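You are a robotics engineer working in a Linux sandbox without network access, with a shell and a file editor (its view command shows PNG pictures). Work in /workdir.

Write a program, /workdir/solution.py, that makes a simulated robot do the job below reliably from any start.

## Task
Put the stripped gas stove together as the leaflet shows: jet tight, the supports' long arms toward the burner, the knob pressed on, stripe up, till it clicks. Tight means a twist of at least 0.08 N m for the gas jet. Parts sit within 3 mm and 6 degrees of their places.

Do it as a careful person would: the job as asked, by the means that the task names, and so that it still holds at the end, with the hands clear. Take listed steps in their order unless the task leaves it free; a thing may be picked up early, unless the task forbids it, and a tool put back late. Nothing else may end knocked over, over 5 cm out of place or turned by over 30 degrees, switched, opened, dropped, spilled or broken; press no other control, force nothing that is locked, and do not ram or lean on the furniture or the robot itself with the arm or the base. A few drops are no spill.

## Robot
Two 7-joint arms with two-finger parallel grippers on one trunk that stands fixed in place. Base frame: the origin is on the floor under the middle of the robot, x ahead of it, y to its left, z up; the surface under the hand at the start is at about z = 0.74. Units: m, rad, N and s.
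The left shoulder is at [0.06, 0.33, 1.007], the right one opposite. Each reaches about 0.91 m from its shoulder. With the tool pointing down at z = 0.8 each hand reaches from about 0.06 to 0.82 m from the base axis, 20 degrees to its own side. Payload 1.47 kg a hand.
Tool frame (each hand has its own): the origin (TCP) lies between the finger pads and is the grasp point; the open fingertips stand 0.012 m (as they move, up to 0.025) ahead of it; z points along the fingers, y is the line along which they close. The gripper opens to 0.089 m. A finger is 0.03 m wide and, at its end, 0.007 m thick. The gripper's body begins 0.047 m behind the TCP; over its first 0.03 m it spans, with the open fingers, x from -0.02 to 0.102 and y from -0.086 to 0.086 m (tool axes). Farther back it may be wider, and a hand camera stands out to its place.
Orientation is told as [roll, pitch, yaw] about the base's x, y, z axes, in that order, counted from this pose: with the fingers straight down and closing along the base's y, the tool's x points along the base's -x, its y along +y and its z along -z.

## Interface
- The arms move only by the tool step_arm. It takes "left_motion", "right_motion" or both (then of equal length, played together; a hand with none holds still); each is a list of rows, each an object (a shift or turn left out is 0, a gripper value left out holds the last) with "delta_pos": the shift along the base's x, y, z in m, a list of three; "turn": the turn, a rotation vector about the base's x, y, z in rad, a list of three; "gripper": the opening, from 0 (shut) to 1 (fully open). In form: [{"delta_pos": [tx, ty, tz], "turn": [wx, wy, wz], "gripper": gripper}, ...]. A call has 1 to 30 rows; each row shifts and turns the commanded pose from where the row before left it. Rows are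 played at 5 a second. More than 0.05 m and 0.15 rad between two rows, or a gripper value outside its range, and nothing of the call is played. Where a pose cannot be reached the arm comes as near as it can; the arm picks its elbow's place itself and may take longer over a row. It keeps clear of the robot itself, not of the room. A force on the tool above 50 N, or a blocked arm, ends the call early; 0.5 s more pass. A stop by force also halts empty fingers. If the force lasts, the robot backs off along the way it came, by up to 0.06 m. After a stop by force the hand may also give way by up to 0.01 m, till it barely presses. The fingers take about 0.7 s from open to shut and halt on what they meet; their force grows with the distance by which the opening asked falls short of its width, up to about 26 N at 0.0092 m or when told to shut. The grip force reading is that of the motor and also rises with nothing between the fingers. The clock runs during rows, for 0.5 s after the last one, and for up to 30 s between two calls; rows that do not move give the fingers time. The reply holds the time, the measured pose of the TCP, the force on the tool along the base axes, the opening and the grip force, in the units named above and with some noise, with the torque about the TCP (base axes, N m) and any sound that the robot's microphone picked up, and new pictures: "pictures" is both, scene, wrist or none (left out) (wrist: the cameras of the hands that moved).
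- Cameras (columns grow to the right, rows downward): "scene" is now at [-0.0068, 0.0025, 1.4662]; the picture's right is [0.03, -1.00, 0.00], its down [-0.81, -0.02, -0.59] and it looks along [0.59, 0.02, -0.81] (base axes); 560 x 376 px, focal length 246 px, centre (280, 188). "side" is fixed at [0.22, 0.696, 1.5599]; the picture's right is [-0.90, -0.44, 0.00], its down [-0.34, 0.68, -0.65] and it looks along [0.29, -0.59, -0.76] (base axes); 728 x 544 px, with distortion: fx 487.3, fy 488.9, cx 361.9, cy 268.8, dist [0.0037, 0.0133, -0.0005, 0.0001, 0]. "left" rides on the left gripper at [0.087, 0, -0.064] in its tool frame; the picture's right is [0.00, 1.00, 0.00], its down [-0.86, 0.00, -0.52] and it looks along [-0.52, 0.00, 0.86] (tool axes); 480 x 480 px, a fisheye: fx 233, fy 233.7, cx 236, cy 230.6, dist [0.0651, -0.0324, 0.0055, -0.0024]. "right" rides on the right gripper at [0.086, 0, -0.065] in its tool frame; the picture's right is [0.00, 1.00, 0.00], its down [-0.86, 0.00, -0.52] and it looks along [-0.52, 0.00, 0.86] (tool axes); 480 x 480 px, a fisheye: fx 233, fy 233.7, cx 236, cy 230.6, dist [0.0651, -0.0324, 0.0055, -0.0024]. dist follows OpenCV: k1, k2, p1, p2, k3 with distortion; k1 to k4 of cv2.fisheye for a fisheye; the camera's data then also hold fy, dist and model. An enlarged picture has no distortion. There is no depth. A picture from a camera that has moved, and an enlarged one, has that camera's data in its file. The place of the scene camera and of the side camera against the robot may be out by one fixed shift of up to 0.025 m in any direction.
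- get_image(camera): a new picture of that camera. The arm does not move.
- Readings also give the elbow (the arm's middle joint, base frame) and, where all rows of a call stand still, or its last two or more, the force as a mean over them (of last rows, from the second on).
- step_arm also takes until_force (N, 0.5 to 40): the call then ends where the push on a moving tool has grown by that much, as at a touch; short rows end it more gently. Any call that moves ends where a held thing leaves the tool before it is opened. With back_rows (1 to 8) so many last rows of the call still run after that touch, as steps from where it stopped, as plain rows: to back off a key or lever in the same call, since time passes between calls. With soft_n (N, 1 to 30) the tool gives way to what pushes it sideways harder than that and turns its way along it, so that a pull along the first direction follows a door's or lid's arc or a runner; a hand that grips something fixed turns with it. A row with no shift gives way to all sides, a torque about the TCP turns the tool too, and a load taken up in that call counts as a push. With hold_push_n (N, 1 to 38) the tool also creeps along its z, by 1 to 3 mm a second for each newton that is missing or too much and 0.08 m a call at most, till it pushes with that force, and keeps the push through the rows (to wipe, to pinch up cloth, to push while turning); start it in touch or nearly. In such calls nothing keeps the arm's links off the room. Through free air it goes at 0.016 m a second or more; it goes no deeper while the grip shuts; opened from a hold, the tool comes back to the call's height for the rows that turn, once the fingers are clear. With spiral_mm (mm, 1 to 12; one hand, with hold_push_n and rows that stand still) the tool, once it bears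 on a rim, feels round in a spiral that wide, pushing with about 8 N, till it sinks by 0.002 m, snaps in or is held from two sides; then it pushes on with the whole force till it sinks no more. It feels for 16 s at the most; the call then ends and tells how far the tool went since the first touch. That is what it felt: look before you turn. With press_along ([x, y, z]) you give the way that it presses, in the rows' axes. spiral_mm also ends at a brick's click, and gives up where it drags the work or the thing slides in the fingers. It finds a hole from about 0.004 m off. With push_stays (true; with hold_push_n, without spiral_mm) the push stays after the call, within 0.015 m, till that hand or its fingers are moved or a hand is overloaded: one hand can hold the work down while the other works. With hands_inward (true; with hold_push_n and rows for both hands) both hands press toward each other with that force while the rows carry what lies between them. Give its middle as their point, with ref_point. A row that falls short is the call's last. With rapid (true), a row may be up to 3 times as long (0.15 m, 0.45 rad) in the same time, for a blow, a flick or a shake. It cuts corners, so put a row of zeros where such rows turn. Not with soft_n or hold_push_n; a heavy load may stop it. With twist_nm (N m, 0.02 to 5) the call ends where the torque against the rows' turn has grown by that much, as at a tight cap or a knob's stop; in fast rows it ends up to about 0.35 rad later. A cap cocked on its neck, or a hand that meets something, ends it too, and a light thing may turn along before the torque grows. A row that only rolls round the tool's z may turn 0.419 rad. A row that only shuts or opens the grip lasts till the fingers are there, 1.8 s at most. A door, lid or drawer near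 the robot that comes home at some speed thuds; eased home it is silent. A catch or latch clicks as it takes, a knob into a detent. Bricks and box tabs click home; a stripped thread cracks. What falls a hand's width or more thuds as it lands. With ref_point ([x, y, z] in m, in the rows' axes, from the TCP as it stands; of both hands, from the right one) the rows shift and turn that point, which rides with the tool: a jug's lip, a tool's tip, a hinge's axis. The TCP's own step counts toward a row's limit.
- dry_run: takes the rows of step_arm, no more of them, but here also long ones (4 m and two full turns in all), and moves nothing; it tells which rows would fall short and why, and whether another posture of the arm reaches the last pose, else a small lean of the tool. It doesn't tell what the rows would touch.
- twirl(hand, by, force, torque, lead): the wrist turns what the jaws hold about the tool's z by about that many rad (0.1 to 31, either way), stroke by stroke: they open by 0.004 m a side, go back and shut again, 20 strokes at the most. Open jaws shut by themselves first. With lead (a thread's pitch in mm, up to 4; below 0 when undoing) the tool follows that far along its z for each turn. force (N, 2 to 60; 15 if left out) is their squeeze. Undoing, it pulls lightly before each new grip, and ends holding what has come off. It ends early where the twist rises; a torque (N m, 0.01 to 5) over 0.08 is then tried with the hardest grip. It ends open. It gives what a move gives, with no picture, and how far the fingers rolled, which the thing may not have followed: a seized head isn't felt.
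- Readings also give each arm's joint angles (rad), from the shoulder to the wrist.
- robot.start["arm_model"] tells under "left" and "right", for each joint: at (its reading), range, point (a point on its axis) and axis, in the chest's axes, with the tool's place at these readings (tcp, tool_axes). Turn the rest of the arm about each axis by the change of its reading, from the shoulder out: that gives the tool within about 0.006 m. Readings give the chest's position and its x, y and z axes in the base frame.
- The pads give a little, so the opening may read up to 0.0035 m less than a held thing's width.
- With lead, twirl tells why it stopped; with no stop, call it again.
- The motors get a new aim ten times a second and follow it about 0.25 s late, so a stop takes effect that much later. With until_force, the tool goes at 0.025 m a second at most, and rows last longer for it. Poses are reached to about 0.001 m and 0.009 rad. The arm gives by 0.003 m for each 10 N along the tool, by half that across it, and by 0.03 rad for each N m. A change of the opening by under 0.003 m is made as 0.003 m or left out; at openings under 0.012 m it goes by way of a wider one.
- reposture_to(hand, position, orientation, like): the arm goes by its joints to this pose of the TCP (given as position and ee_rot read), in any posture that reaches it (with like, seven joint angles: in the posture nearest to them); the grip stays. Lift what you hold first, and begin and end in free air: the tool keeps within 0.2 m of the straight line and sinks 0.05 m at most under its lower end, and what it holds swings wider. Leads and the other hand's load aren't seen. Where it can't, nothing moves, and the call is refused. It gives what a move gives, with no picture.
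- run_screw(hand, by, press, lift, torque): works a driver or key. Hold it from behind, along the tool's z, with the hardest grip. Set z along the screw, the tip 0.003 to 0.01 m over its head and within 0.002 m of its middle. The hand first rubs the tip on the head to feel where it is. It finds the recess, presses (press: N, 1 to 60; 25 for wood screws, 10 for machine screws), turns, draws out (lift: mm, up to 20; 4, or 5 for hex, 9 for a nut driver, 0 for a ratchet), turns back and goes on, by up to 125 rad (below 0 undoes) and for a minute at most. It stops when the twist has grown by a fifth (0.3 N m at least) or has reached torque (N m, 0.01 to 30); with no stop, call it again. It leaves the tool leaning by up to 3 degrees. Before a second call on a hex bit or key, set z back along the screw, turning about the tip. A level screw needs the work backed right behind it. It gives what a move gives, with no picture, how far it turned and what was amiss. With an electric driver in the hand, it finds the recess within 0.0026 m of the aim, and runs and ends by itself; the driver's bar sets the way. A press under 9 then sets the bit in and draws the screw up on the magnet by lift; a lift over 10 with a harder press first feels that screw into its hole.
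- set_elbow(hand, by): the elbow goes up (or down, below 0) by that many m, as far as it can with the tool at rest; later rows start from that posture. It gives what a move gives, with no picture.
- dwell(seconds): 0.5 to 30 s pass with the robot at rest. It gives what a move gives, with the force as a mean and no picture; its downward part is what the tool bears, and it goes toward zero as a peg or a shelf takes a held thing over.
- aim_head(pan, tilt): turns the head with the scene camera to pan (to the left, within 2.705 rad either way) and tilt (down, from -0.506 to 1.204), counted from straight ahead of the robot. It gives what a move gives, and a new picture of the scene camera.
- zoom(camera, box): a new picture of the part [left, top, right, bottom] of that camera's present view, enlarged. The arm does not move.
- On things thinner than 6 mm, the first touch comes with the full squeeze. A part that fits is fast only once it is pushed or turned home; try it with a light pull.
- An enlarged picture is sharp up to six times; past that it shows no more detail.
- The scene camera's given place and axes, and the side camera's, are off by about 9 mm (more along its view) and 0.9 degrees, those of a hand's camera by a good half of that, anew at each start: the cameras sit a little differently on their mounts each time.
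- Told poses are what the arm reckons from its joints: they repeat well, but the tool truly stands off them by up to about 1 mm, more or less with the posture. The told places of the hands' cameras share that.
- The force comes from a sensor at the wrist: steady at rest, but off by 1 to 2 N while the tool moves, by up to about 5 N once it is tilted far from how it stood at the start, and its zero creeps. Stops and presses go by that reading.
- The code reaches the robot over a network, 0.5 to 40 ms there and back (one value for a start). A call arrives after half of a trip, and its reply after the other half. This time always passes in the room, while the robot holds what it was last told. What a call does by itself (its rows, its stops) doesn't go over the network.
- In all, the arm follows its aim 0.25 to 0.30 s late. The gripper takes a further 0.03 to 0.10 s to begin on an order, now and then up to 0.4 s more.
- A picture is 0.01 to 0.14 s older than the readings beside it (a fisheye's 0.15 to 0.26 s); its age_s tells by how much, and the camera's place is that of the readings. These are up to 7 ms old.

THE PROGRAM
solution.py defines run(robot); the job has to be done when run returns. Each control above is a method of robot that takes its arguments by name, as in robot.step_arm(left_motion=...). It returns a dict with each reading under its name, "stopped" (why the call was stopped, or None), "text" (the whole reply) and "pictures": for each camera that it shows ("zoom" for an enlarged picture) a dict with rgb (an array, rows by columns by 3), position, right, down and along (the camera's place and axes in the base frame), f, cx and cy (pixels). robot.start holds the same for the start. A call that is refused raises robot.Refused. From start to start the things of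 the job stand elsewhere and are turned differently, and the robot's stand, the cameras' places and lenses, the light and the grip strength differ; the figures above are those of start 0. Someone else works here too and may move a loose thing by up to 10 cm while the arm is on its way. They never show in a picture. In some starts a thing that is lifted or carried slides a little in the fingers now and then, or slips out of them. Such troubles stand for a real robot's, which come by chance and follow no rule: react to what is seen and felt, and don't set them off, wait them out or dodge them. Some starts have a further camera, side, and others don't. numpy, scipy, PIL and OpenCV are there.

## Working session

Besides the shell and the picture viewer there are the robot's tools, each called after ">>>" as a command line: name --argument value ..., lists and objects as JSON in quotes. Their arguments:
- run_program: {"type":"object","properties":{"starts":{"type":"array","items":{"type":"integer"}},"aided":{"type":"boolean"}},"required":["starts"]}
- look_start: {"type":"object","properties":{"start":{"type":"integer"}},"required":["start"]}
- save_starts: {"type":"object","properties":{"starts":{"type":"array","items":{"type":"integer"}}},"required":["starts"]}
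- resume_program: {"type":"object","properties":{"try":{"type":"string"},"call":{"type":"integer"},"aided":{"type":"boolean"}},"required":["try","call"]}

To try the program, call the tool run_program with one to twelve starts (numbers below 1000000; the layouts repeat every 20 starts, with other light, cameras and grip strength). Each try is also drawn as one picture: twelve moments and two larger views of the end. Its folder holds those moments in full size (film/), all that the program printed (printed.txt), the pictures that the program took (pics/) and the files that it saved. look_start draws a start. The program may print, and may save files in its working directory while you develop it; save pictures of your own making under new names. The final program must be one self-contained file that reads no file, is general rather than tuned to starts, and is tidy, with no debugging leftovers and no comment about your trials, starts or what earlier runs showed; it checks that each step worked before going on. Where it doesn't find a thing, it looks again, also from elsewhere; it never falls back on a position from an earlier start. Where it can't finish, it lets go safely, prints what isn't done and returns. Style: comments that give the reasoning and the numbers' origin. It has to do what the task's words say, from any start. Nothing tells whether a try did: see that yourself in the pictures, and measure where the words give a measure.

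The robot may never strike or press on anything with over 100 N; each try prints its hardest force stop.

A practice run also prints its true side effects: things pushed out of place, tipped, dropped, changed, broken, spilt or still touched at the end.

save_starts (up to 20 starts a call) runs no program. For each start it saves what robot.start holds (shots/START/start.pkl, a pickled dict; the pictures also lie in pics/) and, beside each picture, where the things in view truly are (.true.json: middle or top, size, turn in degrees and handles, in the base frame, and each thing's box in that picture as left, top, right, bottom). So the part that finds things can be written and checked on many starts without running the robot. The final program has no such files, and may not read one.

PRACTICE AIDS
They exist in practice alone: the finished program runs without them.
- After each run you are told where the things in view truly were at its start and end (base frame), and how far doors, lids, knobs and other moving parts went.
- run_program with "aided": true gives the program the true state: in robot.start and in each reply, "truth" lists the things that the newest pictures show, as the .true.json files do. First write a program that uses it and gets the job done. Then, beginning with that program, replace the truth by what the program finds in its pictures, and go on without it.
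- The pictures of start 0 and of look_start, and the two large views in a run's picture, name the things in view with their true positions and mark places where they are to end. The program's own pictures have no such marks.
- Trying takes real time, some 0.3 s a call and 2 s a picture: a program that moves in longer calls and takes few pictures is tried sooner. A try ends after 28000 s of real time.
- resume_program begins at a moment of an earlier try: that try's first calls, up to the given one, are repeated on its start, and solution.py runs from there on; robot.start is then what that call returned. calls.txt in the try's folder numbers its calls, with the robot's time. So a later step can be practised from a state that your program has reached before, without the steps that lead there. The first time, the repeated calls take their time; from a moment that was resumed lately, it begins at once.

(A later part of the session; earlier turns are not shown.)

```bash
cd /workdir; cat src/a_geom.py src/b_vision.py src/b1_colour.py
```

```text
import collections
import copy
import itertools
import math
import operator
from functools import cached_property

import cv2
import numpy as np
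from scipy.spatial.transform import Rotation

MM = 0.001
X, Y, Z = np.eye(3)


# ---------------------------------------------------------------------------
# Frames: a pose is a 4 x 4 matrix, in metres.
# ---------------------------------------------------------------------------

def frame(rotation=None, origin=(0, 0, 0)):
    pose = np.eye(4)
    if rotation is not None:
        pose[:3, :3] = rotation
    pose[:3, 3] = origin
    return pose


def shift(x=0.0, y=0.0, z=0.0):
    return frame(origin=(x, y, z))


def turn(vector):
    return frame(Rotation.from_rotvec(vector).as_matrix())


def flat(x, y, z, yaw=0.0):
    """The pose of something that stands upright."""
    return shift(x, y, z) @ turn(Z * yaw)


def inverse(pose):
    return frame(pose[:3, :3].T, -pose[:3, :3].T @ pose[:3, 3])


def apply(pose, points):
    return np.asarray(points) @ pose[:3, :3].T + pose[:3, 3]


def moved(pose, by):
    """The pose shifted along the base's axes."""
    return frame(origin=by) @ pose


def unit(vectors):
    return vectors / np.maximum(np.linalg.norm(vectors, axis=-1, keepdims=True), 1e-12)


def wrap(angle):
    return (angle + math.pi) % math.tau - math.pi


def yaw_of(pose):
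    return math.atan2(pose[1, 0], pose[0, 0])


def turn_between(a, b):
    """The rotation vector, in base axes, that takes pose a to pose b."""
    return Rotation.from_matrix(b[:3, :3] @ a[:3, :3].T).as_rotvec()


def gap(a, b):
    """Distance and angle between two poses."""
    return np.linalg.norm(a[:3, 3] - b[:3, 3]), np.linalg.norm(turn_between(a, b))


def angle_between(a, b):
    return math.acos(np.clip(unit(a) @ unit(b), -1, 1))


def facing(direction, origin=(0, 0, 0)):
    """A pose whose z axis points that way."""
    z = unit(direction)
    x = unit(np.cross(np.eye(3)[np.abs(z).argmin()], z))
    return frame(np.array([x, np.cross(z, x), z]).T, origin)


def between(a, b, steps):
    """Poses along the straight line from a to b."""
    spin = turn_between(a, b)
    return [frame((turn(spin * s) @ a)[:3, :3], a[:3, 3] * (1 - s) + b[:3, 3] * s) for s in steps]


DOWN = frame(np.diag([-1.0, 1.0, -1.0]))  # the tool at roll = pitch = yaw = 0


# ---------------------------------------------------------------------------
# Kinematics, from the arm model that the robot gives at the start.
# ---------------------------------------------------------------------------

class Chain:
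    def __init__(self, start, side):
        model = start["arm_model"][side]
        chest = frame(np.transpose(start["chest axes"]), start["chest position"])
        self.rest = np.array(model["at"])
        self.low, self.high = np.transpose(model["range"])
        self.axes = unit(np.array(model["axis"]) @ chest[:3, :3].T)
        self.points = apply(chest, model["point"])
        self.tool = chest @ frame(np.transpose(model["tool_axes"]), model["tcp"])
        self.shoulder = self.points[0]

    def forward(self, q):
        """Tool poses, joint axes and joint points for n postures."""
        link = np.tile(np.eye(4), (len(q), 1, 1))
        axes, points = [], []
        for axis, point, angle in zip(self.axes, self.points, (q - self.rest).T):
            axes.append(link[:, :3, :3] @ axis)
            points.append(link[:, :3, :3] @ point + link[:, :3, 3])
            step = np.tile(np.eye(4), (len(q), 1, 1))
            step[:, :3, :3] = Rotation.from_rotvec(angle[:, None] * axis).as_matrix()
            step[:, :3, 3] = point - step[:, :3, :3] @ point
            link = link @ step
        return link @ self.tool, np.stack(axes, 1), np.stack(points, 1)

    def solve(self, poses):
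        """Elbow-up postures for these tool poses, and whether each is in comfortable reach."""
        poses = np.asarray(poses)
        aim = poses[:, :3, 3] - 0.2 * poses[:, :3, 2] - self.shoulder
        q = np.tile([0, 0.3, 0, 1.8, 0, 1.5, 0], (len(poses), 1)).astype(float)
        q[:, 0] = np.arctan2(aim[:, 1], aim[:, 0]) * self.axes[0, 2]
        for step in range(30):
            tool, axes, points = self.forward(q)
            spin = Rotation.from_matrix(poses[:, :3, :3] @ tool[:, :3, :3].transpose(0, 2, 1))
            if step == 0:
                # Start the last joint on the side of its 350 degree range that the pose needs.
                quat = spin.as_quat()
                q[:, 6] = wrap(2 * np.arctan2((quat[:, :3] * axes[:, 6]).sum(1), quat[:, 3]))
                continue
            error = np.hstack([poses[:, :3, 3] - tool[:, :3, 3], 0.3 * spin.as_rotvec()])
            jacobian = np.concatenate([np.cross(axes, tool[:, None, :3, 3] - points), 0.3 * axes], 2)
            # The spare freedom keeps the elbow up (joint 3 at zero), and swings it
            # aside only where the last joint would come near its stop.
            over = q[:, 6] - np.clip(q[:, 6], -2.68, 2.68)
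            weight = np.full(q.shape, 0.02)
            weight[:, 2], weight[:, 6] = 0.05, 0.02 + 1.0 * (over != 0)
            wish = np.zeros_like(q)
            wish[:, 2], wish[:, 6] = -0.03 * q[:, 2], -over
            normal = jacobian @ jacobian.transpose(0, 2, 1) + 0.01 * weight[:, None] * np.eye(7)
            pull = (jacobian @ error[..., None])[..., 0] + 0.01 * wish * (step < 24)
            change = np.linalg.solve(normal, pull[..., None])[..., 0]
            q += change / np.maximum(1, np.abs(change).max(1, keepdims=True) / 0.4)
        margin = [0.25, 0.25, 0.25, 0.08, 0.25, 0.25, 0.25]
        inside = ((q > self.low + margin) & (q < self.high - margin)).all(1)
        return q, inside & (np.linalg.norm(error, axis=1) < MM) & (q[:, 3] > 0.7)


# ---------------------------------------------------------------------------
# Room for the hand: things are blocks, the hand and forearm a cloud of balls.
# ---------------------------------------------------------------------------

class Block:
    """An upright box in a thing's frame, from limits in mm; round makes it a cylinder."""

    def __init__(self, xs, ys, zs, round=False, pose=None):
        limits = np.array([xs, ys, zs]) * MM
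        self.pose = (np.eye(4) if pose is None else pose) @ frame(origin=limits.mean(1))
        self.half = np.abs(limits[:, 1] - limits[:, 0]) / 2
        self.corner = self.half[:2].min() if round else 0.0

    def at(self, pose):
        block = copy.copy(self)
        block.pose = pose @ self.pose
        return block

    def distance(self, points):
        out = np.abs((points - self.pose[:3, 3]) @ self.pose[:3, :3]) - self.half
        x, y = out[..., 0] + self.corner, out[..., 1] + self.corner
        side = np.hypot(np.maximum(x, 0), np.maximum(y, 0)) + np.minimum(np.maximum(x, y), 0) - self.corner
        top = out[..., 2]
        return np.hypot(np.maximum(side, 0), np.maximum(top, 0)) + np.minimum(np.maximum(side, top), 0)

    def balls(self, pitch):
        """Points on its faces, as balls of no radius."""
        ticks = [np.linspace(-1, 1, 1 + math.ceil(2 * h / pitch)) for h in self.half]
        grid = np.stack(np.meshgrid(*ticks), -1).reshape(-1, 3)
        grid = grid[np.abs(grid).max(1) == 1]
        if self.corner:
            grid[:, :2] /= np.maximum(1, np.hypot(grid[:, 0], grid[:, 1]))[:, None]
        return np.c_[apply(self.pose, grid * self.half), np.zeros(len(grid))]

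    def hides(self, eye, points, margin):
        """Whether the lines of sight from the eye to the points pass through it, grown by the margin."""
        start = (eye - self.pose[:3, 3]) @ self.pose[:3, :3]
        way = (points - eye) @ self.pose[:3, :3] + 1e-9
        near, far = (-self.half - margin - start) / way, (self.half + margin - start) / way
        enter, leave = np.minimum(near, far).max(-1), np.maximum(near, far).min(-1)
        if self.corner:
            a, b = (way[..., :2] ** 2).sum(-1), way[..., :2] @ start[:2]
            root = np.sqrt(np.maximum(b * b - a * (start[:2] @ start[:2] - (self.corner + margin) ** 2), 0))
            enter, leave = np.maximum(enter, (-b - root) / a), np.minimum(leave, (-b + root) / a)
        return (enter < leave) & (enter < 1) & (leave > 0)

    def flanks(self, eye):
        """The two straight edges of a cylinder's outline, as seen from the eye."""
        x, y, _ = apply(inverse(self.pose), eye)
        spread = math.acos(self.corner / max(self.corner, math.hypot(x, y)))
        heights = np.linspace(-0.75, 0.75, int(np.clip(self.half[2] / MM, 3, 16))) * self.half[2]
        points = [(self.corner * math.cos(a), self.corner * math.sin(a), z)
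                  for a in math.atan2(y, x) + np.array([-spread, spread]) for z in heights]
        return np.c_[apply(self.pose, points), np.tile(self.pose[:3, 2], (len(points), 1))]


def cylinder(radius, zs, x=0.0, y=0.0):
    return Block((x - radius, x + radius), (y - radius, y + radius), zs, round=True)


OPEN = 88.8 * MM


def tip_lead(opening):
    """How far the fingertips stand ahead of the TCP: they swing on 55 mm links, which
    gives the stated 12 mm when open and 25 mm at the most."""
    return math.sqrt((55 * MM) ** 2 - (opening / 2 - 8.9 * MM) ** 2) - 30 * MM


def finger_blocks(opening):
    """Plates, their ribs and the knuckles, in the tool's frame."""
    h, tip = opening / 2 / MM, tip_lead(opening) / MM
    blocks = []
    for s in (-1, 1):
        blocks += [Block((-15.5, 15.5), (s * h, s * (h + 7.7)), (tip - 44, tip)),
                   Block((-8, 8), (s * h, s * (h + 14)), (tip - 44, tip - 16)),
                   Block((-19, 19), (s * (h + 1), s * (h + 24)), (tip - 62, tip - 42)),
                   Block((-20, 20), (s * (h / 2), s * (h + 42)), (-80, tip - 60))]
    return blocks


BODY = [Block((-20, 102), (-45, 45), (-77, -47)), Block((-45, 102), (-55, 55), (-125, -70))]
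PALM = Block((-40, 32), (-48, 48), (-130, -47))  # the part of the body that the camera sees
WRIST = cylinder(55, (-320, -110))
FOREARM = 65 * MM  # its radius


def hand_balls(opening):
    """The gripper with its camera and wrist, in the tool's frame."""
    fingers = [block.balls(5 * MM if i % 4 < 2 else 12 * MM) for i, block in enumerate(finger_blocks(opening))]
    wrist = [(0, 0, z, 0.055) for z in np.arange(-0.13, -0.3, -0.03)]
    return np.vstack(fingers + [block.balls(25 * MM) for block in BODY] + [wrist])


def clearance(balls, blocks):
    """For n clouds of balls (x, y, z, radius), the distance to each block, up to 50 mm."""
    room = np.full((len(balls), len(blocks)), 0.05)
    reach = 0.05 + balls[..., 3:]
    low, high = (balls[..., :3] - reach).min(1), (balls[..., :3] + reach).max(1)
    for k, block in enumerate(blocks):
        span = np.abs(block.pose[:3, :3]) @ block.half
        near = ((block.pose[:3, 3] + span > low) & (block.pose[:3, 3] - span < high)).all(1)
        if near.any():
            room[near, k] = np.minimum(0.05, (block.distance(balls[near, :, :3]) - balls[near, :, 3]).min(1))
    return room


def carried(poses, balls):
    """The cloud of balls at each of n poses."""
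    poses = np.asarray(poses)
    points = balls[:, :3] @ poses[:, :3, :3].transpose(0, 2, 1) + poses[:, None, :3, 3]
    return np.concatenate([points, np.broadcast_to(balls[:, 3:], (*points.shape[:2], 1))], 2)


# ---------------------------------------------------------------------------
# Seeing: a shape is a set of edges, matched to the edges of a picture.
# Edges are rows of (point, tangent); they are written down in mm.
# ---------------------------------------------------------------------------

def ring(radius, z, x=0.0, y=0.0):
    a = np.linspace(0, math.tau, int(np.clip(3 * radius, 12, 48)), endpoint=False)
    points = np.c_[x + radius * np.cos(a), y + radius * np.sin(a), z + 0 * a]
    return np.c_[points * MM, -np.sin(a), np.cos(a), 0 * a]


def line(*corners):
    """Edges from corner to corner, sampled clear of the rounded corners."""
    rows = []
    for a, b in zip(np.array(corners[:-1], float), np.array(corners[1:], float)):
        length = np.linalg.norm(b - a)
        trim = min(0.3, 0.06 + 1.2 / length)
        for s in np.linspace(trim, 1 - trim, int(np.clip(1.4 * math.sqrt(length), 3, 18))):
            rows.append([*(a + (b - a) * s) * MM, *(b - a) / length])
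    return np.array(rows)


def rectangle(xs, ys, z):
    return line(*[(xs[i], ys[j], z) for i, j in ((0, 0), (1, 0), (1, 1), (0, 1), (0, 0))])


def placed(pose, edges):
    return np.c_[apply(pose, edges[:, :3]), edges[:, 3:] @ pose[:3, :3].T]


class Shape:
    """Edges; solids that hide some of them; cylinders whose flanks show; and spots of known colour."""

    def __init__(self, edges, solids=(), flanks=(), spots=None):
        self.edges, self.solids, self.flanks = np.vstack(edges), list(solids), list(flanks)
        self.spots = {colour: np.array(points) * MM for colour, points in (spots or {}).items()}
        self.middle = (self.edges[:, :3].min(0) + self.edges[:, :3].max(0)) / 2
        self.radius = np.linalg.norm(self.edges[:, :3] - self.middle, axis=1).max()

    def outline(self, pose, eye):
        """The edges, in the shape's frame, that it doesn't itself hide from the eye."""
        eye = apply(inverse(pose), eye)
        edges = np.vstack([self.edges] + [block.flanks(eye) for block in self.flanks])
        for block in self.solids + self.flanks:
            edges = edges[~block.hides(eye, edges[:, :3], -0.3 * MM)]
        return edges


class View:
    """A pinhole picture with its camera's pose; cover lists blocks that stand in its way."""

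    def __init__(self, rgb, camera, focal, centre, cover=()):
        self.rgb, self.camera, self.focal, self.cover = rgb, camera, focal, list(cover)
        self.centre = np.array(centre) - 0.5  # given from the picture's corner, not its first pixel
        self.eye = camera[:3, 3]
        self.size = np.array(rgb.shape[1::-1])
        self.valid = np.ones(rgb.shape[:2], bool)

    def unhidden(self, blocks):
        """The pixels that show something, and none of these blocks."""
        pixels = np.stack(np.meshgrid(*[np.arange(2, n, 4.0) for n in self.size]), -1)
        ends, hidden = self.eye + self.rays(pixels), np.zeros(pixels.shape[:2], bool)
        for block in blocks:
            hidden |= block.hides(self.eye, ends, 2 * MM)
        return self.valid & (cv2.resize(hidden.astype(np.uint8), self.valid.shape[::-1], interpolation=cv2.INTER_NEAREST) == 0)

    def project(self, points):
        local = (points - self.eye) @ self.camera[:3, :3]
        return self.centre + self.focal * local[..., :2] / np.maximum(local[..., 2:], MM)

    def rays(self, pixels):
        local = np.concatenate([(pixels - self.centre) / self.focal, np.ones_like(pixels[..., :1])], -1)
        return local @ self.camera[:3, :3].T

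    def shows(self, points):
        pixels = self.project(points)
        seen = ((pixels > 3) & (pixels < self.size - 4)).all(-1)
        columns, rows = (pixels * seen[:, None]).astype(int).T
        seen &= self.valid[rows, columns]
        for block in self.cover:
            seen &= ~block.hides(self.eye, points, 0.6 * MM)
        return seen

    def normals(self, edges):
        """Where the edges lie in the picture, and the directions across them."""
        pixels = self.project(edges[:, :3])
        along = unit(self.project(edges[:, :3] + 0.1 * MM * edges[:, 3:]) - pixels)
        return pixels, np.c_[-along[:, 1], along[:, 0]]

    @cached_property
    def gradient(self):
        smooth = cv2.GaussianBlur(self.rgb.astype(np.float32), (0, 0), 0.9)
        return cv2.Scharr(smooth, -1, 1, 0) / 32, cv2.Scharr(smooth, -1, 0, 1) / 32

    @cached_property
    def faint(self):
        """The weakest slope that counts as an edge: well over this picture's grain."""
        return max(1.0, 2.2 * float(np.median(np.linalg.norm(self.gradient[0][::4, ::4], axis=2))))

    @cached_property
    def edge_distance(self):
        """For each of 12 directions, every pixel's distance to the nearest edge that faces that way."""
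        gx, gy = self.gradient
        strongest = (gx * gx + gy * gy).argmax(2)[..., None]
        gx, gy = (np.take_along_axis(g, strongest, 2)[..., 0] for g in (gx, gy))
        found = cv2.Canny((16 * gx).astype(np.int16), (16 * gy).astype(np.int16),
                          16 * self.faint, 32 * self.faint, L2gradient=True) > 0
        bearing = np.arctan2(gy, gx) * 12 / math.pi
        return np.array([cv2.distanceTransform(1 - (found & (np.abs((bearing - k + 6) % 12 - 6) < 1.3)).astype(np.uint8),
                                               cv2.DIST_L2, 3) for k in range(12)])

    def nearest_edges(self, edges, reach):
        """Look across each model edge, reach pixels either way, for the picture's edge."""
        pixels, across = self.normals(edges)
        steps = np.arange(-reach - 0.5, reach + 0.6, 0.5)
        at = (pixels[:, None] + across[:, None] * steps[:, None]).astype(np.float32)
        gx, gy = (cv2.remap(g, at[..., 0], at[..., 1], cv2.INTER_LINEAR) for g in self.gradient)
        nx, ny = across[:, 0, None, None], across[:, 1, None, None]
        slope, aslant = np.linalg.norm(gx * nx + gy * ny, axis=2), np.linalg.norm(gy * nx - gx * ny, axis=2)
        middle = slope[:, 1:-1]
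        peak = (middle >= slope[:, :-2]) & (middle > slope[:, 2:]) & (middle > 1.5 * self.faint) & (middle > 2 * aslant[:, 1:-1])
        merit = peak * np.sqrt(middle) * np.exp(-1.5 * (steps[1:-1] / reach) ** 2)
        row, best = np.arange(len(edges)), merit.argmax(1)
        a, b, c = (slope[row, best + k] for k in range(3))
        offset = steps[best + 1] + 0.25 * (a - c) / np.minimum(a - 2 * b + c, -1e-6)
        return pixels + across * offset[:, None], across, merit[row, best] > 0

    def pixel(self, point):
        """The size of a pixel at that point."""
        return max(float((point - self.eye) @ self.camera[:3, 2]), 0.02) / self.focal


def edge_scores(shape, pose, offsets, views, slack):
    """How well the outline, shifted by each offset, lies on edges: 0 to 1."""
    total, count = np.zeros(len(offsets)), np.zeros(len(offsets))
    for view in views:
        edges = placed(pose, shape.outline(pose, view.eye - offsets.mean(0)))
        for block in view.cover:
            edges = edges[~block.hides(view.eye - offsets.mean(0), edges[:, :3], MM)]
        edges = edges[::1 + len(edges) // 120]
        across = view.normals(edges + np.r_[offsets.mean(0), 0, 0, 0])[1]
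        bearing = np.rint(np.arctan2(across[:, 1], across[:, 0]) * 12 / math.pi).astype(int) % 12
        pixels = np.rint(view.project(edges[:, :3] + offsets[:, None])).astype(int)
        inside = ((pixels >= 0) & (pixels < view.size)).all(2)
        pixels *= inside[..., None]
        reach = 1.5 + slack / view.pixel(pose[:3, 3] + offsets.mean(0))
        near = np.maximum(0, 1 - (view.edge_distance[bearing, pixels[..., 1], pixels[..., 0]] / reach) ** 2)
        total += (near * inside).sum(1)
        count += inside.sum(1)
    return total / np.maximum(count, max(1, 0.8 * count.max()))


def grid(reach, step, axes=(X, Y)):
    ticks = np.arange(-math.ceil(reach / step), math.ceil(reach / step) + 1) * step
    return np.stack(np.meshgrid(*[ticks] * len(axes)), -1).reshape(-1, len(axes)) @ np.array(axes)


def search(shape, poses, views, reach, step, axes=(X, Y)):
    """The best match among these poses, each shifted over a grid; then again on finer grids."""
    while True:
        offsets = grid(reach, step, axes)
        scores = np.array([edge_scores(shape, pose, offsets, views, step) for pose in poses])
        which, where = np.unravel_index(scores.argmax(), scores.shape)
        best = moved(poses[which], offsets[where])
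        if step < 0.7 * MM:
            return best
        poses = [moved(pose, offsets[where]) for pose in poses]
        reach, step = 1.5 * step, step / 2


def refine(shape, pose, views, spread, reach=1.2 * MM):
    """Fit the pose to the edges within reach of it. spread is how far it may be out in its three
    shifts and three turns. Returns the pose and the share of the visible outline that was found."""
    centre = apply(pose, shape.middle)
    pivot = frame(origin=centre)

    def posed(change):
        return pivot @ shift(*change[:3]) @ turn(change[3:]) @ inverse(pivot) @ pose

    change, spread, share = np.zeros(6), np.array(spread, float), 0.0
    for scale in (1, 0.7, 0.45, 0.3, 0.2):
        matches, visible = [], 0
        for view in views:
            edges = shape.outline(posed(change), view.eye)
            edges = edges[view.shows(apply(posed(change), edges[:, :3]))]
            if len(edges):
                pixels = max(2.0, scale * reach / view.pixel(centre))
                at, across, found = view.nearest_edges(placed(posed(change), edges), pixels)
                matches.append((view, edges[found, :3], at[found], across[found]))
                visible += len(edges)
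        if sum(len(match[1]) for match in matches) < 12:
            return pose, 0.0

        def misses(change):
            return np.concatenate([((view.project(apply(posed(change), points)) - at) * across).sum(1)
                                   for view, points, at, across in matches])

        for _ in range(3):
            miss = misses(change)
            slopes = np.array([(misses(change + 1e-5 * e) - miss) / 1e-5 for e in np.eye(6)])
            # Robust weights; neighbouring samples err together, so each counts as 1.5 px unsure.
            weights = 1 / (1 + (miss / max(0.7, pixels / 4)) ** 2) / 1.5 ** 2
            change = change - np.linalg.solve(slopes * weights @ slopes.T + np.diag(spread ** -2),
                                              slopes * weights @ miss + change * spread ** -2)
        share = (np.abs(misses(change)) < 1.5).sum() / visible
    return posed(change), share


# The hand camera's drawn place in the tool's frame; it really sits up to 10 mm off.
MOUNT = frame(np.array([Y, unit(np.array([-0.856, 0, -0.517])), unit(np.array([-0.517, 0, 0.856]))]).T,
              (0.0863, 0, -0.0654))

# The open fingers' outline from that camera: the plate's outer side and end, the pad's
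# end and far side, and the rib.
FINGERS = Shape([line(*[(x, side * (44.4 + y), z) for x, y, z in ends]) for side in (-1, 1) for ends in (
    ((15, 7.74, 9.5), (15, 7.74, 2)), ((15, 7.74, 2), (15, 7.74, -5)), ((15, 2, 10.9), (15, 7, 10.9)),
    ((11, 0.3, 11.4), (0, 0.3, 11.4)), ((0, 0.3, 11.4), (-11, 0.3, 11.4)),
    ((-15.2, 0.3, 7), (-15.2, 0.3, -10)), ((-15.2, 0.3, -10), (-15.2, 0.3, -26)),
    ((8, 14, -7), (8, 14, -24)))])
FINGER_BOXES = ([85, 265, 185, 365], [295, 265, 395, 365])


def find_mount(pictures):
    """The camera's true place in the tool's frame, from enlarged pictures of the fingers."""
    views = [View(p["rgb"], MOUNT, p["f"], (p["cx"], p["cy"])) for p in pictures]
    pose = search(FINGERS, [np.eye(4)], views, 14 * MM, 2 * MM, (X, Y, Z))
    return inverse(refine(FINGERS, pose, views, [5 * MM] * 3 + [0.01] * 3)[0]) @ MOUNT


def fisheye_pixels(lens, local):
    """Where points, given in the camera's frame, fall in the hand camera's own picture."""
    radius = np.maximum(np.hypot(local[..., 0], local[..., 1]), 1e-9)
    angle = np.arctan2(radius, local[..., 2])
    bent = angle * np.polyval([*lens["dist"][::-1], 1], angle ** 2) / radius
    return np.stack([lens["cx"] + lens["f"] * local[..., 0] * bent, lens["cy"] + lens["fy"] * local[..., 1] * bent], -1)


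def straightened(picture, camera, axes, focal, size, cover):
    """A fisheye picture redrawn as a pinhole camera with other axes would show it."""
    view = View(np.zeros((size, size, 3), np.uint8), frame(axes, camera[:3, 3]), focal, (size / 2, size / 2), cover)
    rays = view.rays(np.stack(np.meshgrid(np.arange(size), np.arange(size)), -1).astype(float))
    at = (fisheye_pixels(picture, rays @ camera[:3, :3]) - 0.5).astype(np.float32)
    view.rgb = cv2.remap(picture["rgb"], at[..., 0], at[..., 1], cv2.INTER_CUBIC)
    view.valid = (np.linalg.norm(at - 240, axis=2) < 262) & (np.abs(at - 240).max(2) < 238)
    return view


# ---------------------------------------------------------------------------
# Finding a thing anywhere on the bench: its spots of known colour are slid over
# a wide picture. Colours are logs of ratios to the bench's own wood, which
# cancels each camera's brightness and cast.
# ---------------------------------------------------------------------------

COLOURS = {  # limits of: lightness, blue over red, green over red
    "wood": ((-0.8, 0.5), (-0.25, 0.2), (-0.08, 0.09)),
    "gold": ((-1.0, 0.7), (-0.4, 0.2), (-0.09, 0.1)),
    "brown": ((-2.2, -0.35), (-0.3, 0.45), (-0.4, 0.04)),
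    "bench": ((-1.6, 0.5), (-0.3, 0.33), (-0.3, 0.08)),  # wood or brown
    "black": ((-5, -0.6), (-0.05, 2), (0.0, 1)),
    "grey": ((-1.2, 1.0), (0.2, 2), (0.05, 1)),
    "white": ((-0.7, 1.2), (0.12, 2), (0.02, 1)),
    "brass": ((-1.8, 0.8), (-3, -0.2), (-0.4, 0.2)),
}


def likenesses(view):
    """For each colour, how much each pixel is like it: 0 to 1."""
    rgb = cv2.GaussianBlur(view.rgb.astype(np.float32), (0, 0), 0.7)
    r, g, b = np.moveaxis(rgb, 2, 0)
    woody = rgb[view.valid & (b > 0.35 * r) & (b < 0.75 * r) & (g > 0.68 * r) & (g < 0.98 * r) & (r > 60)]
    wood = np.median(woody[woody[:, 0] >= np.percentile(woody[:, 0], 30)], 0) if len(woody) else np.full(3, 128)
    r, g, b = np.moveaxis(np.log((rgb + 6) / (wood + 6)), 2, 0)
    features = (((r + g + b) / 3, 0.3), (b - r, 0.2), (g - r, 0.08))
    return {colour: np.prod([np.clip(0.5 + np.minimum(value - low, high - value) / soft, 0, 1)
                                          for (value, soft), (low, high) in zip(features, limits)], 0)
            for colour, limits in COLOURS.items()}


def proposals(kind, view, likeness, free, count):
    """The likeliest poses, with scores, among the free pixels around the spot under the camera."""
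    step = float(np.clip(kind.shape.radius / 12, 2 * MM, 4 * MM))
    half = round((0.25 + kind.shape.radius) / step)  # small things are only made out from close by
    pad = math.ceil(max(np.hypot(*spots.T[:2]).max() for spots in kind.shape.spots.values()) / step)
    turns = 1 if kind.ways == 0 else int(np.clip(pad * 3, 24, 90)) // kind.ways
    rasters = {}

    def raster(colour, z):
        """The colour's likeness, and whether it is seen, over the level plane at that height."""
        if (colour, z) not in rasters:
            corner = np.array([*view.eye[:2] - (half + pad) * step, z])
            local = np.array([step * Y, step * X, corner - view.eye]) @ view.camera[:3, :3]
            warp = np.array([[view.focal, 0, view.centre[0]], [0, view.focal, view.centre[1]], [0, 0, 1]]) @ local.T
            rasters[colour, z] = cv2.warpPerspective(
                np.dstack([likeness[colour] * free, free]).astype(np.float32), warp, (2 * (half + pad) + 1,) * 2,
                flags=cv2.INTER_LINEAR | cv2.WARP_INVERSE_MAP)
        return rasters[colour, z]

    best, yaws = np.zeros((2, 2 * half + 1, 2 * half + 1), np.float32)
    for yaw in np.arange(turns) * math.tau / turns / max(1, kind.ways):
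        score = 1.0
        for colour, spots in kind.shape.spots.items():
            total = np.zeros((*best.shape, 2), np.float32)
            for x, y, z in apply(flat(0, 0, TABLE + kind.height, yaw), spots):
                i, j = pad + round(x / step), pad + round(y / step)
                total += raster(colour, round(z, 3))[i:i + len(best), j:j + len(best)]
            score = score * total[..., 0] / np.maximum(total[..., 1], 0.8 * len(spots))
        yaws[score > best] = yaw
        best = np.maximum(best, score)
    for _ in range(count):
        i, j = np.unravel_index(best.argmax(), best.shape)
        place = view.eye[:2] + (np.array([i, j]) - half) * step
        yield float(best[i, j]), flat(*place, TABLE + kind.height, float(yaws[i, j]))
        cv2.circle(best, (int(j), int(i)), max(6, pad // 2), 0, -1)
```

```bash
cd /workdir; cat src/b2_parts.py src/b3_fallen.py
```

```text
# ---------------------------------------------------------------------------
# The things. Sizes are in mm, measured in close pictures from several sides. Each
# frame has z up from the thing's foot; the stove's lies under the stud, with x toward
# the canister bay and the front panel toward -y.
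# ---------------------------------------------------------------------------

TABLE = 0.74
TRAY = 8 * MM  # the thickness of the wooden board, rack and rest that small parts stand on
FACE_FRONT = turn(X * math.pi / 2)  # lays a shape's z axis along -y


def circle(radius, z, count):
    return [(radius * math.cos(a), radius * math.sin(a), z) for a in (np.arange(count) + 0.5) * math.tau / count]


def mirrored(*points):
    return sorted({(i * x, j * y, z) for x, y, z in points for i in (-1, 1) for j in (-1, 1)})


class Kind:
    """A sort of thing: its looks, its bulk, the height at which it stands, how many
    ways round it is the same (0: it is round), and how many its colours alone can't tell apart."""

    def __init__(self, shape, blocks, height=0.0, ways=1, guises=1):
        self.shape, self.blocks, self.height, self.ways, self.guises = shape, blocks, height, ways, guises
        self.colour = next(iter(shape.spots))  # its own colour is named first

    @cached_property
    def balls(self):
        return np.vstack([block.balls(max(6 * MM, block.half.max() / 5)) for block in self.blocks])

    @cached_property
    def core(self):
        """Points well inside it."""
        return np.vstack([(block.balls(block.half.max())[:, :3] + block.pose[:3, 3]) / 2 for block in self.blocks])

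    def turns(self, slack, guises=1):
        """Turns to try in a search: as far as the slack goes at its rim, in steps of 3 mm there."""
        if self.ways == 0:
            return [np.eye(4)]
        step = min(0.1, 3 * MM / self.shape.radius)
        count = min(math.ceil(slack / (3 * MM)), math.ceil(0.4 / step))
        return [turn(Z * (math.tau * i / guises + step * k)) for i in range(guises) for k in range(-count, count + 1)]


STOVE_WALLS = [Block((-147, -103), (-131, 131), (0, 78)), Block((103, 121), (-131, 131), (0, 78)),
               Block((-147, 121), (103, 131), (0, 78)), Block((-147, 121), (-131, -103), (0, 78)),
               Block((185.4, 188.4), (-131, 131), (0, 78)),
               Block((121, 188), (123, 131), (0, 78)), Block((121, 188), (-131, -123), (0, 78))]
BURNER_SEAT = [line(*[(14 * math.sin(a), 14 * math.cos(a), 30.1) for a in np.arange(7) * math.pi / 3]),
               ring(6.5, 40.0, x=41), ring(10.25, 41.1, x=41)]
BAY_RIM = [rectangle((121, 185.4), (-123, 123), 77.8), line((188.3, -130, 77.8), (188.3, 130, 77.8))]
STOVE = Kind(
    Shape([rectangle((-103, 103), (-103, 103), 77.8)] + BAY_RIM + BURNER_SEAT, STOVE_WALLS,
          spots={"brass": circle(6, 30, 4), "grey": circle(32, 18, 6) + circle(58, 18, 8),
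                 "gold": [(x, y, 78) for x in (-120, -60, 0, 60, 112) for y in (-116, 116)]
                 + [(x, y, 78) for x in (-120, 112) for y in (-60, 0, 60)]}),
    STOVE_WALLS + [Block((-147, 188), (-131, 131), (0, 20)), cylinder(10.3, (0, 41.5), x=41),
                   Block((96, 117), (-146, -130), (54, 66))], guises=4)  # the last block is the lock lever

JET = Kind(
    Shape([ring(4, 18), ring(8, 13.9), ring(8, 1)], [cylinder(4, (0, 18)), cylinder(6, (0, 16))], [cylinder(8, (1, 13.9))],
          spots={"brass": circle(3, 17, 5), "bench": circle(17, 9, 8)}),
    [cylinder(8, (0, 18))], TRAY, ways=0)

IGNITER = Kind(
    Shape([ring(3.5, 58), ring(6, 55), ring(4, 0)], [cylinder(6, (2.5, 20)), cylinder(4, (0, 58))],
          [cylinder(6, (20, 55)), cylinder(0.8, (58, 61.5)), cylinder(0.8, (61.5, 65))],  # only the wire tells its ends apart
          spots={"white": [(0, 0, z) for z in (26, 33, 40, 47, 54)], "brown": circle(11, 8, 6)}),
    [cylinder(6, (0, 65))], TRAY, ways=0)

SLOTS = [turn(Z * (k + 0.5) * math.pi / 2) @ shift(90.8 * MM, 0, 2 * MM) for k in range(4)]
SLOT_EDGES = np.vstack([rectangle((-16.7, 16.7), (-6.6, 6.6), 13.3),
                        line((-13, -3.7, 13.3), (13, -3.7, 13.3)), line((-13, 3.7, 13.3), (13, 3.7, 13.3))])
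PAN_WALLS = [Block((-110, 110), (98.5, 110), (22, 27)).at(turn(Z * k * math.pi / 2)) for k in range(4)]
PAN = Kind(
    Shape([rectangle((-110, 110), (-110, 110), 27), ring(25.6, 15.6), ring(20, 15.6), ring(18, 13.5), ring(8.4, 0.6, x=41)]
          + [placed(slot, SLOT_EDGES) for slot in SLOTS], PAN_WALLS + [cylinder(25.6, (0, 13))],
          spots={"black": circle(60, 2, 8) + mirrored((103, 0, 27), (0, 103, 27), (103, 103, 27), (103, 50, 27), (50, 103, 27)),
                 "bench": [(41 + x, y, 0) for x, y, _ in circle(3, 0, 4)] + mirrored((122, 60, 27), (60, 122, 27))}),
    PAN_WALLS + [Block((-95, 95), (-95, 95), (0, 2)), cylinder(25.6, (0, 15.6))]
    + [Block((-17, 17), (-7, 7), (0, 13.5)).at(slot) for slot in SLOTS], guises=4)

CUP = Kind(
    Shape([ring(27.5, 50.9), ring(25, 50.9), ring(8.6, 44.4), ring(28, 39.7), ring(14, 0)],
          [cylinder(27.8, (39.7, 44.4))], [cylinder(14, (0, 39.7)), cylinder(28, (39.7, 44.4))],
          spots={"grey": circle(15, 47, 6) + circle(23, 50, 8), "black": [(0, 0, 44)], "bench": circle(38, 46, 10)}),
    [cylinder(28, (39, 51)), cylinder(14, (0, 39))], ways=0)

CROWN = Kind(
    Shape([ring(28.9, 16), ring(19.5, 16), ring(29, 10.8), ring(29, 6.2), ring(22.7, 0), ring(19.5, 0)],
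          [cylinder(23, (0, 6))], [cylinder(29, (6, 16))],
          spots={"brass": circle(24, 15, 14), "bench": circle(7, 8, 4) + circle(38, 10, 8)}),
    [cylinder(29, (6, 16)), cylinder(23, (0, 6))], TRAY, ways=0)

CAP = Kind(
    Shape([ring(29.5, 13.8), ring(29.5, 5.8), ring(17.5, 0)], [cylinder(17.5, (0, 6))], [cylinder(29.5, (5.8, 13.8))],
          spots={"black": circle(10, 16, 4) + circle(24, 14, 10), "bench": circle(38, 10, 14)}),
    [cylinder(29.5, (6, 17)), cylinder(17.5, (0, 6))], ways=0)

# A support's frame is under the middle of its tang, with the long arm toward -x.
SUPPORT_PROFILE = ((-12.8, 0), (-12.8, 34.1), (-45.9, 43.2), (-45.9, 48.6), (25.3, 48.6), (28.2, 54.6),
                   (31.8, 54.6), (31.8, 41), (12.8, 34.1), (12.8, 0), (-12.8, 0))
SUPPORT = Kind(
    Shape([line(*[(x, y, z) for x, z in SUPPORT_PROFILE]) for y in (-1.9, 1.9)]
          + [line((x, -1.9, z), (x, 1.9, z)) for x, z in SUPPORT_PROFILE[2:8]],
          [Block((-45.9, 31.8), (-1.9, 1.9), (43.2, 48.6)), Block((-12.8, 12.8), (-1.9, 1.9), (0, 45)),
           Block((-29, 24), (-1.9, 1.9), (38.6, 45)), Block((28.2, 31.8), (-1.9, 1.9), (41, 54.6))],
          spots={"black": [(0, 0, 8), (-6, 0, 20), (6, 0, 20), (0, 0, 32), (-20, 0, 43), (0, 0, 43), (20, 0, 43), (-36, 0, 45)]}),
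    [Block((-46, 32), (-2, 2), (38, 49)), Block((-13, 13), (-2, 2), (0, 40)), Block((26, 32), (-2, 2), (48, 55))],
    TRAY, guises=2)
RACK_SLOTS = [shift(0, y * MM, TRAY) for y in (-60, -20, 20, 60)]
RACK = Kind(
    Shape([rectangle((-35, 35), (-77.6, 77.6), 7.2)]  # its base; then each slot's cheeks and its support's top
          + [placed(slot, line((-x, side * y, z), (x, side * y, z))) for slot in RACK_SLOTS for side in (-1, 1)
             for x, y, z in ((20, 10.5, 13.4), (25, 1.9, 48.6))],
          spots={"brown": circle(5, 12, 3) + mirrored((27, 0, 8), (27, 40, 8), (27, 72, 8), (0, 40, 8), (0, 73, 8)),
                 "wood": mirrored((46, 0, 4), (46, 40, 4), (46, 75, 4), (0, 90, 4), (25, 90, 4))}),
    [Block((-35, 35), (-78, 78), (0, 7))]
    + [Block((-20, 20), (3 * side, 10 * side), (0, 13)).at(slot) for slot in RACK_SLOTS for side in (-1, 1)], ways=2)

COVER = Kind(
    Shape([rectangle((-34.9, 34.9), (-130.1, 130.1), 9.9), rectangle((-6.85, 6.85), (-27.8, 27.8), 23.4),
           rectangle((-6.7, 6.7), (-27.4, 27.4), 9.9)], [Block((-6.5, 6.5), (-27.3, 27.3), (9, 23.4))],
          spots={"black": [(0, y, 22) for y in (0, -10, 10, -22, 22)],
                 "gold": mirrored((22, 0, 10), (22, 25, 10), (0, 45, 10), (22, 70, 10), (22, 115, 10))}),
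    [Block((-35, 35), (-130, 130), (0, 10)), Block((-7, 7), (-28, 28), (10, 25))], ways=2)

# The knob's frame is on its axis, in its back face; the bar with the stripe is toward -y.
KNOB = Kind(
    Shape([placed(FACE_FRONT, np.vstack(
        [ring(19.9, 0), ring(5, 0), ring(19.9, 16), ring(18, 18), rectangle((-1.4, 1.4), (2.8, 16.4), 29.3),
         line((-1.4, 18.9, 19.9), (1.4, 18.9, 19.9), (1.4, 18.9, 26.6), (-1.4, 18.9, 26.6), (-1.4, 18.9, 19.9))]
        + [line((x, 16.4, 19), (x, 16.4, 27)) for x in (-4.6, 4.6)]
        + [rectangle((-4.2, 4.2), (-18.2, 18.2), 28.4)]))],
          [Block((-4.5, 4.5), (-28.5, -17), (-17, 17))], [cylinder(19.9, (0, 16)).at(FACE_FRONT)],
          spots={"black": [(x, -8, z) for x, z in ((0, 15), (-10, 10), (10, 10), (0, 5))] + [(0, -24, 5)],
                 "brown": [(x, y, -20) for x in (-26, 26) for y in (-28, -9, 10)],
                 "wood": [(x, y - 9, -24) for x, y, _ in mirrored((42, 0, 0), (42, 25, 0), (20, 38, 0))]}),
    [cylinder(20, (0, 18)).at(FACE_FRONT), Block((-5, 5), (-29.3, -18), (-18, 18))], TRAY + 20 * MM, guises=2)

# A leaflet is a 420 x 323 mm card that leans back at 55 degrees; its frame is on its lower edge.
LEAN = turn(X * math.radians(55))
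LEAFLET = Kind(
    Shape([placed(LEAN, rectangle((-210, 210), (0, 323), 0))],
          spots={"white": apply(LEAN, [(x, 7, 0) for x in (0, -50, 50, -100, 100, -150, 150, -195, 195)]
                                + [(x, y, 0) for x in (-205, 205) for y in (50, 110, 170, 230, 300)]),
                 "bench": [(x, -12, 0) for x in (-200, -120, -40, 40, 120, 200)]
                 + [(x, y, 0) for x in (-228, 228) for y in (0, 15)]}),
    [Block((-210, 210), (0, 323), (-10, 0)).at(LEAN), Block((-210, 210), (100, 193), (0, 140))])


# ---------------------------------------------------------------------------
# Recognising a part that has fallen: its outline in every attitude is slid over
# one picture, and two more pictures tell how far off it is and which match is true.
# ---------------------------------------------------------------------------

SPOT = 85 * MM  # how far from the middle of those pictures it may lie


def sightings(kind, view, likeness, depth):
    """For each attitude, the score and the pose of its best match at that depth."""
    shape = kind.shape
    cell = shape.radius / 14  # the turns below move its rim by at most a cell or two
    scale = depth / view.focal / cell
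    layers = [np.maximum(0, 1 - (distance * scale / 1.7) ** 2) for distance in view.edge_distance] + [likeness]
    layers = [cv2.resize(layer, None, fx=scale, fy=scale, interpolation=cv2.INTER_AREA) for layer in layers]
    size = len(layers[0]) - 24
    windows = np.lib.stride_tricks.sliding_window_view(
        np.pad(np.rint(np.array(layers) * 6).astype(np.uint8), ((0, 0), (5, 5), (5, 5))), (size, size), (1, 2))
    if kind.ways == 0:
        sides = [(math.sin(a), 0, math.cos(a)) for a in np.linspace(0, math.pi, 17)]
    else:  # evenly spread by the golden angle
        sides = [(math.sqrt(1 - z * z) * math.cos(2.4 * k), math.sqrt(1 - z * z) * math.sin(2.4 * k), z)
                 for k, z in enumerate(np.linspace(-1, 1, 160))]
    for side in sides:
        attitude = inverse(facing(-np.array(side), shape.middle))
        edges = placed(attitude, shape.outline(attitude, -Z * depth))
        edges = edges[np.linalg.norm(edges[:, 3:5], axis=1) > 0.4]
        edges = edges[np.linspace(0, len(edges) - 1, 40).astype(int)]
        points = np.vstack([edges[:, :3], apply(attitude, shape.spots[kind.colour])])
        cells = (points[:, 0] + 1j * points[:, 1]) / (1 + points[:, 2] / depth) / cell
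        for roll in np.arange(36) * math.tau / 36:
            at = np.clip(np.rint((cells * np.exp(1j * roll)).view(float)).astype(int).reshape(-1, 2) + 17, 0, 34)
            bearing = np.rint((np.arctan2(edges[:, 4], edges[:, 3]) + roll) * 12 / math.pi + 6).astype(int) % 12
            score = windows[bearing, at[:40, 1], at[:40, 0]].sum(0, dtype=np.uint8) / 240
            score *= 0.5 + windows[12, at[40:, 1], at[40:, 0]].sum(0, dtype=np.uint8) / (12 * len(at[40:]))
            row, column = np.unravel_index(score.argmax(), score.shape)
            ray = view.rays((np.array([column, row]) + 12.5) / scale - 0.5)
            swing = np.cross(view.camera[:3, 2], unit(ray))
            yield score[row, column], frame(origin=view.eye + ray * depth) @ turn(swing) @ frame(view.camera[:3, :3]) @ turn(Z * roll) @ attitude


def recognise(thing, views, blocks, twins):
    """The evidence for the thing's likeliest pose, and that pose. Each bit of outline that
    is found counts for it, each that is missing against it: bare wood comes to about zero."""
    kind, shape, eye = thing.kind, thing.kind.shape, views[0].eye
    colours = [likenesses(view)[kind.colour] for view in views]
    middle = frame(origin=shape.middle)

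    def possible(pose):
        """It neither floats nor lies within another thing (but for a spigot in its socket), nor is it a twin."""
        distances = np.min([block.distance(apply(pose, kind.core)) for block in blocks], 0)
        return ((distances < 0).mean() < 0.6 and clearance(carried([pose], kind.balls), blocks).min() < 15 * MM
                and all(apart(kind, pose, twin) > shape.radius / 3 for twin in twins))

    def fitted(pose):
        pose, share = match(kind, pose, views, max(4 * MM, shape.radius / 7), standing=False)
        spots, colouring, count = apply(pose, shape.spots[kind.colour]), [0.0], 0
        for view, colour in zip(views, colours):
            columns, rows = view.project(spots[view.shows(spots)]).astype(int).T
            colouring += list(colour[rows, columns])
            count += view.shows(apply(pose, shape.outline(pose, view.eye)[:, :3])).sum()
        share *= possible(pose) * min(1, 0.6 + 0.8 * np.mean(colouring))  # glare may bleach its colour
        DEBUG.append([((share - 0.3) * count / len(shape.edges),share,pose)])
        return (share - 0.3) * count / len(shape.edges), pose

    def swept(pose, way):
        """The best match along that line, between the table and 120 mm above it."""
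        offsets = (TABLE + np.arange(0, 0.12, 1.5 * MM) - (pose @ middle)[2, 3])[:, None] * way / way[2]
        scores = edge_scores(shape, pose, offsets, views, shape.radius / 14)
        return scores.max(), moved(pose, offsets[scores.argmax()])

    first = operator.itemgetter(0)
    found = [sighting for height in (0.015, 0.07) for sighting in sightings(kind, views[0], colours[0], eye[2] - TABLE - height)]
    found = [swept(pose, (pose @ middle)[:3, 3] - eye) for _, pose in sorted(found, key=first)[-400:]]
    # Often it has only been jogged, or has dropped straight down.
    tries = [] if thing.pose is None else [thing.pose, swept(thing.pose, Z)[1]]
    for _, pose in sorted(found, key=first, reverse=True):
        if len(tries) < 14 and all(apart(kind, pose, other) > shape.radius / 3 for other in tries) and possible(pose):
            tries.append(pose)
    if not tries:
        return 0.0, None
    # Turned over, a part may look much the same: the knob differs only by its stripe.
    best = max(map(fitted, tries), key=first)
    return max([best] + [fitted(best[1] @ middle @ turn(axis * math.pi) @ inverse(middle)) for axis in (0 * X, X, Y, Z)], key=first)


def apart(kind, a, b):
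    """How far the rim of a thing moves from one pose to the other."""
    angle = angle_between(a[:3, 2], b[:3, 2]) if kind.ways == 0 else gap(a, b)[1]
    return np.linalg.norm(apply(a, kind.shape.middle) - apply(b, kind.shape.middle)) + angle * kind.shape.radius


DEBUG = []
```

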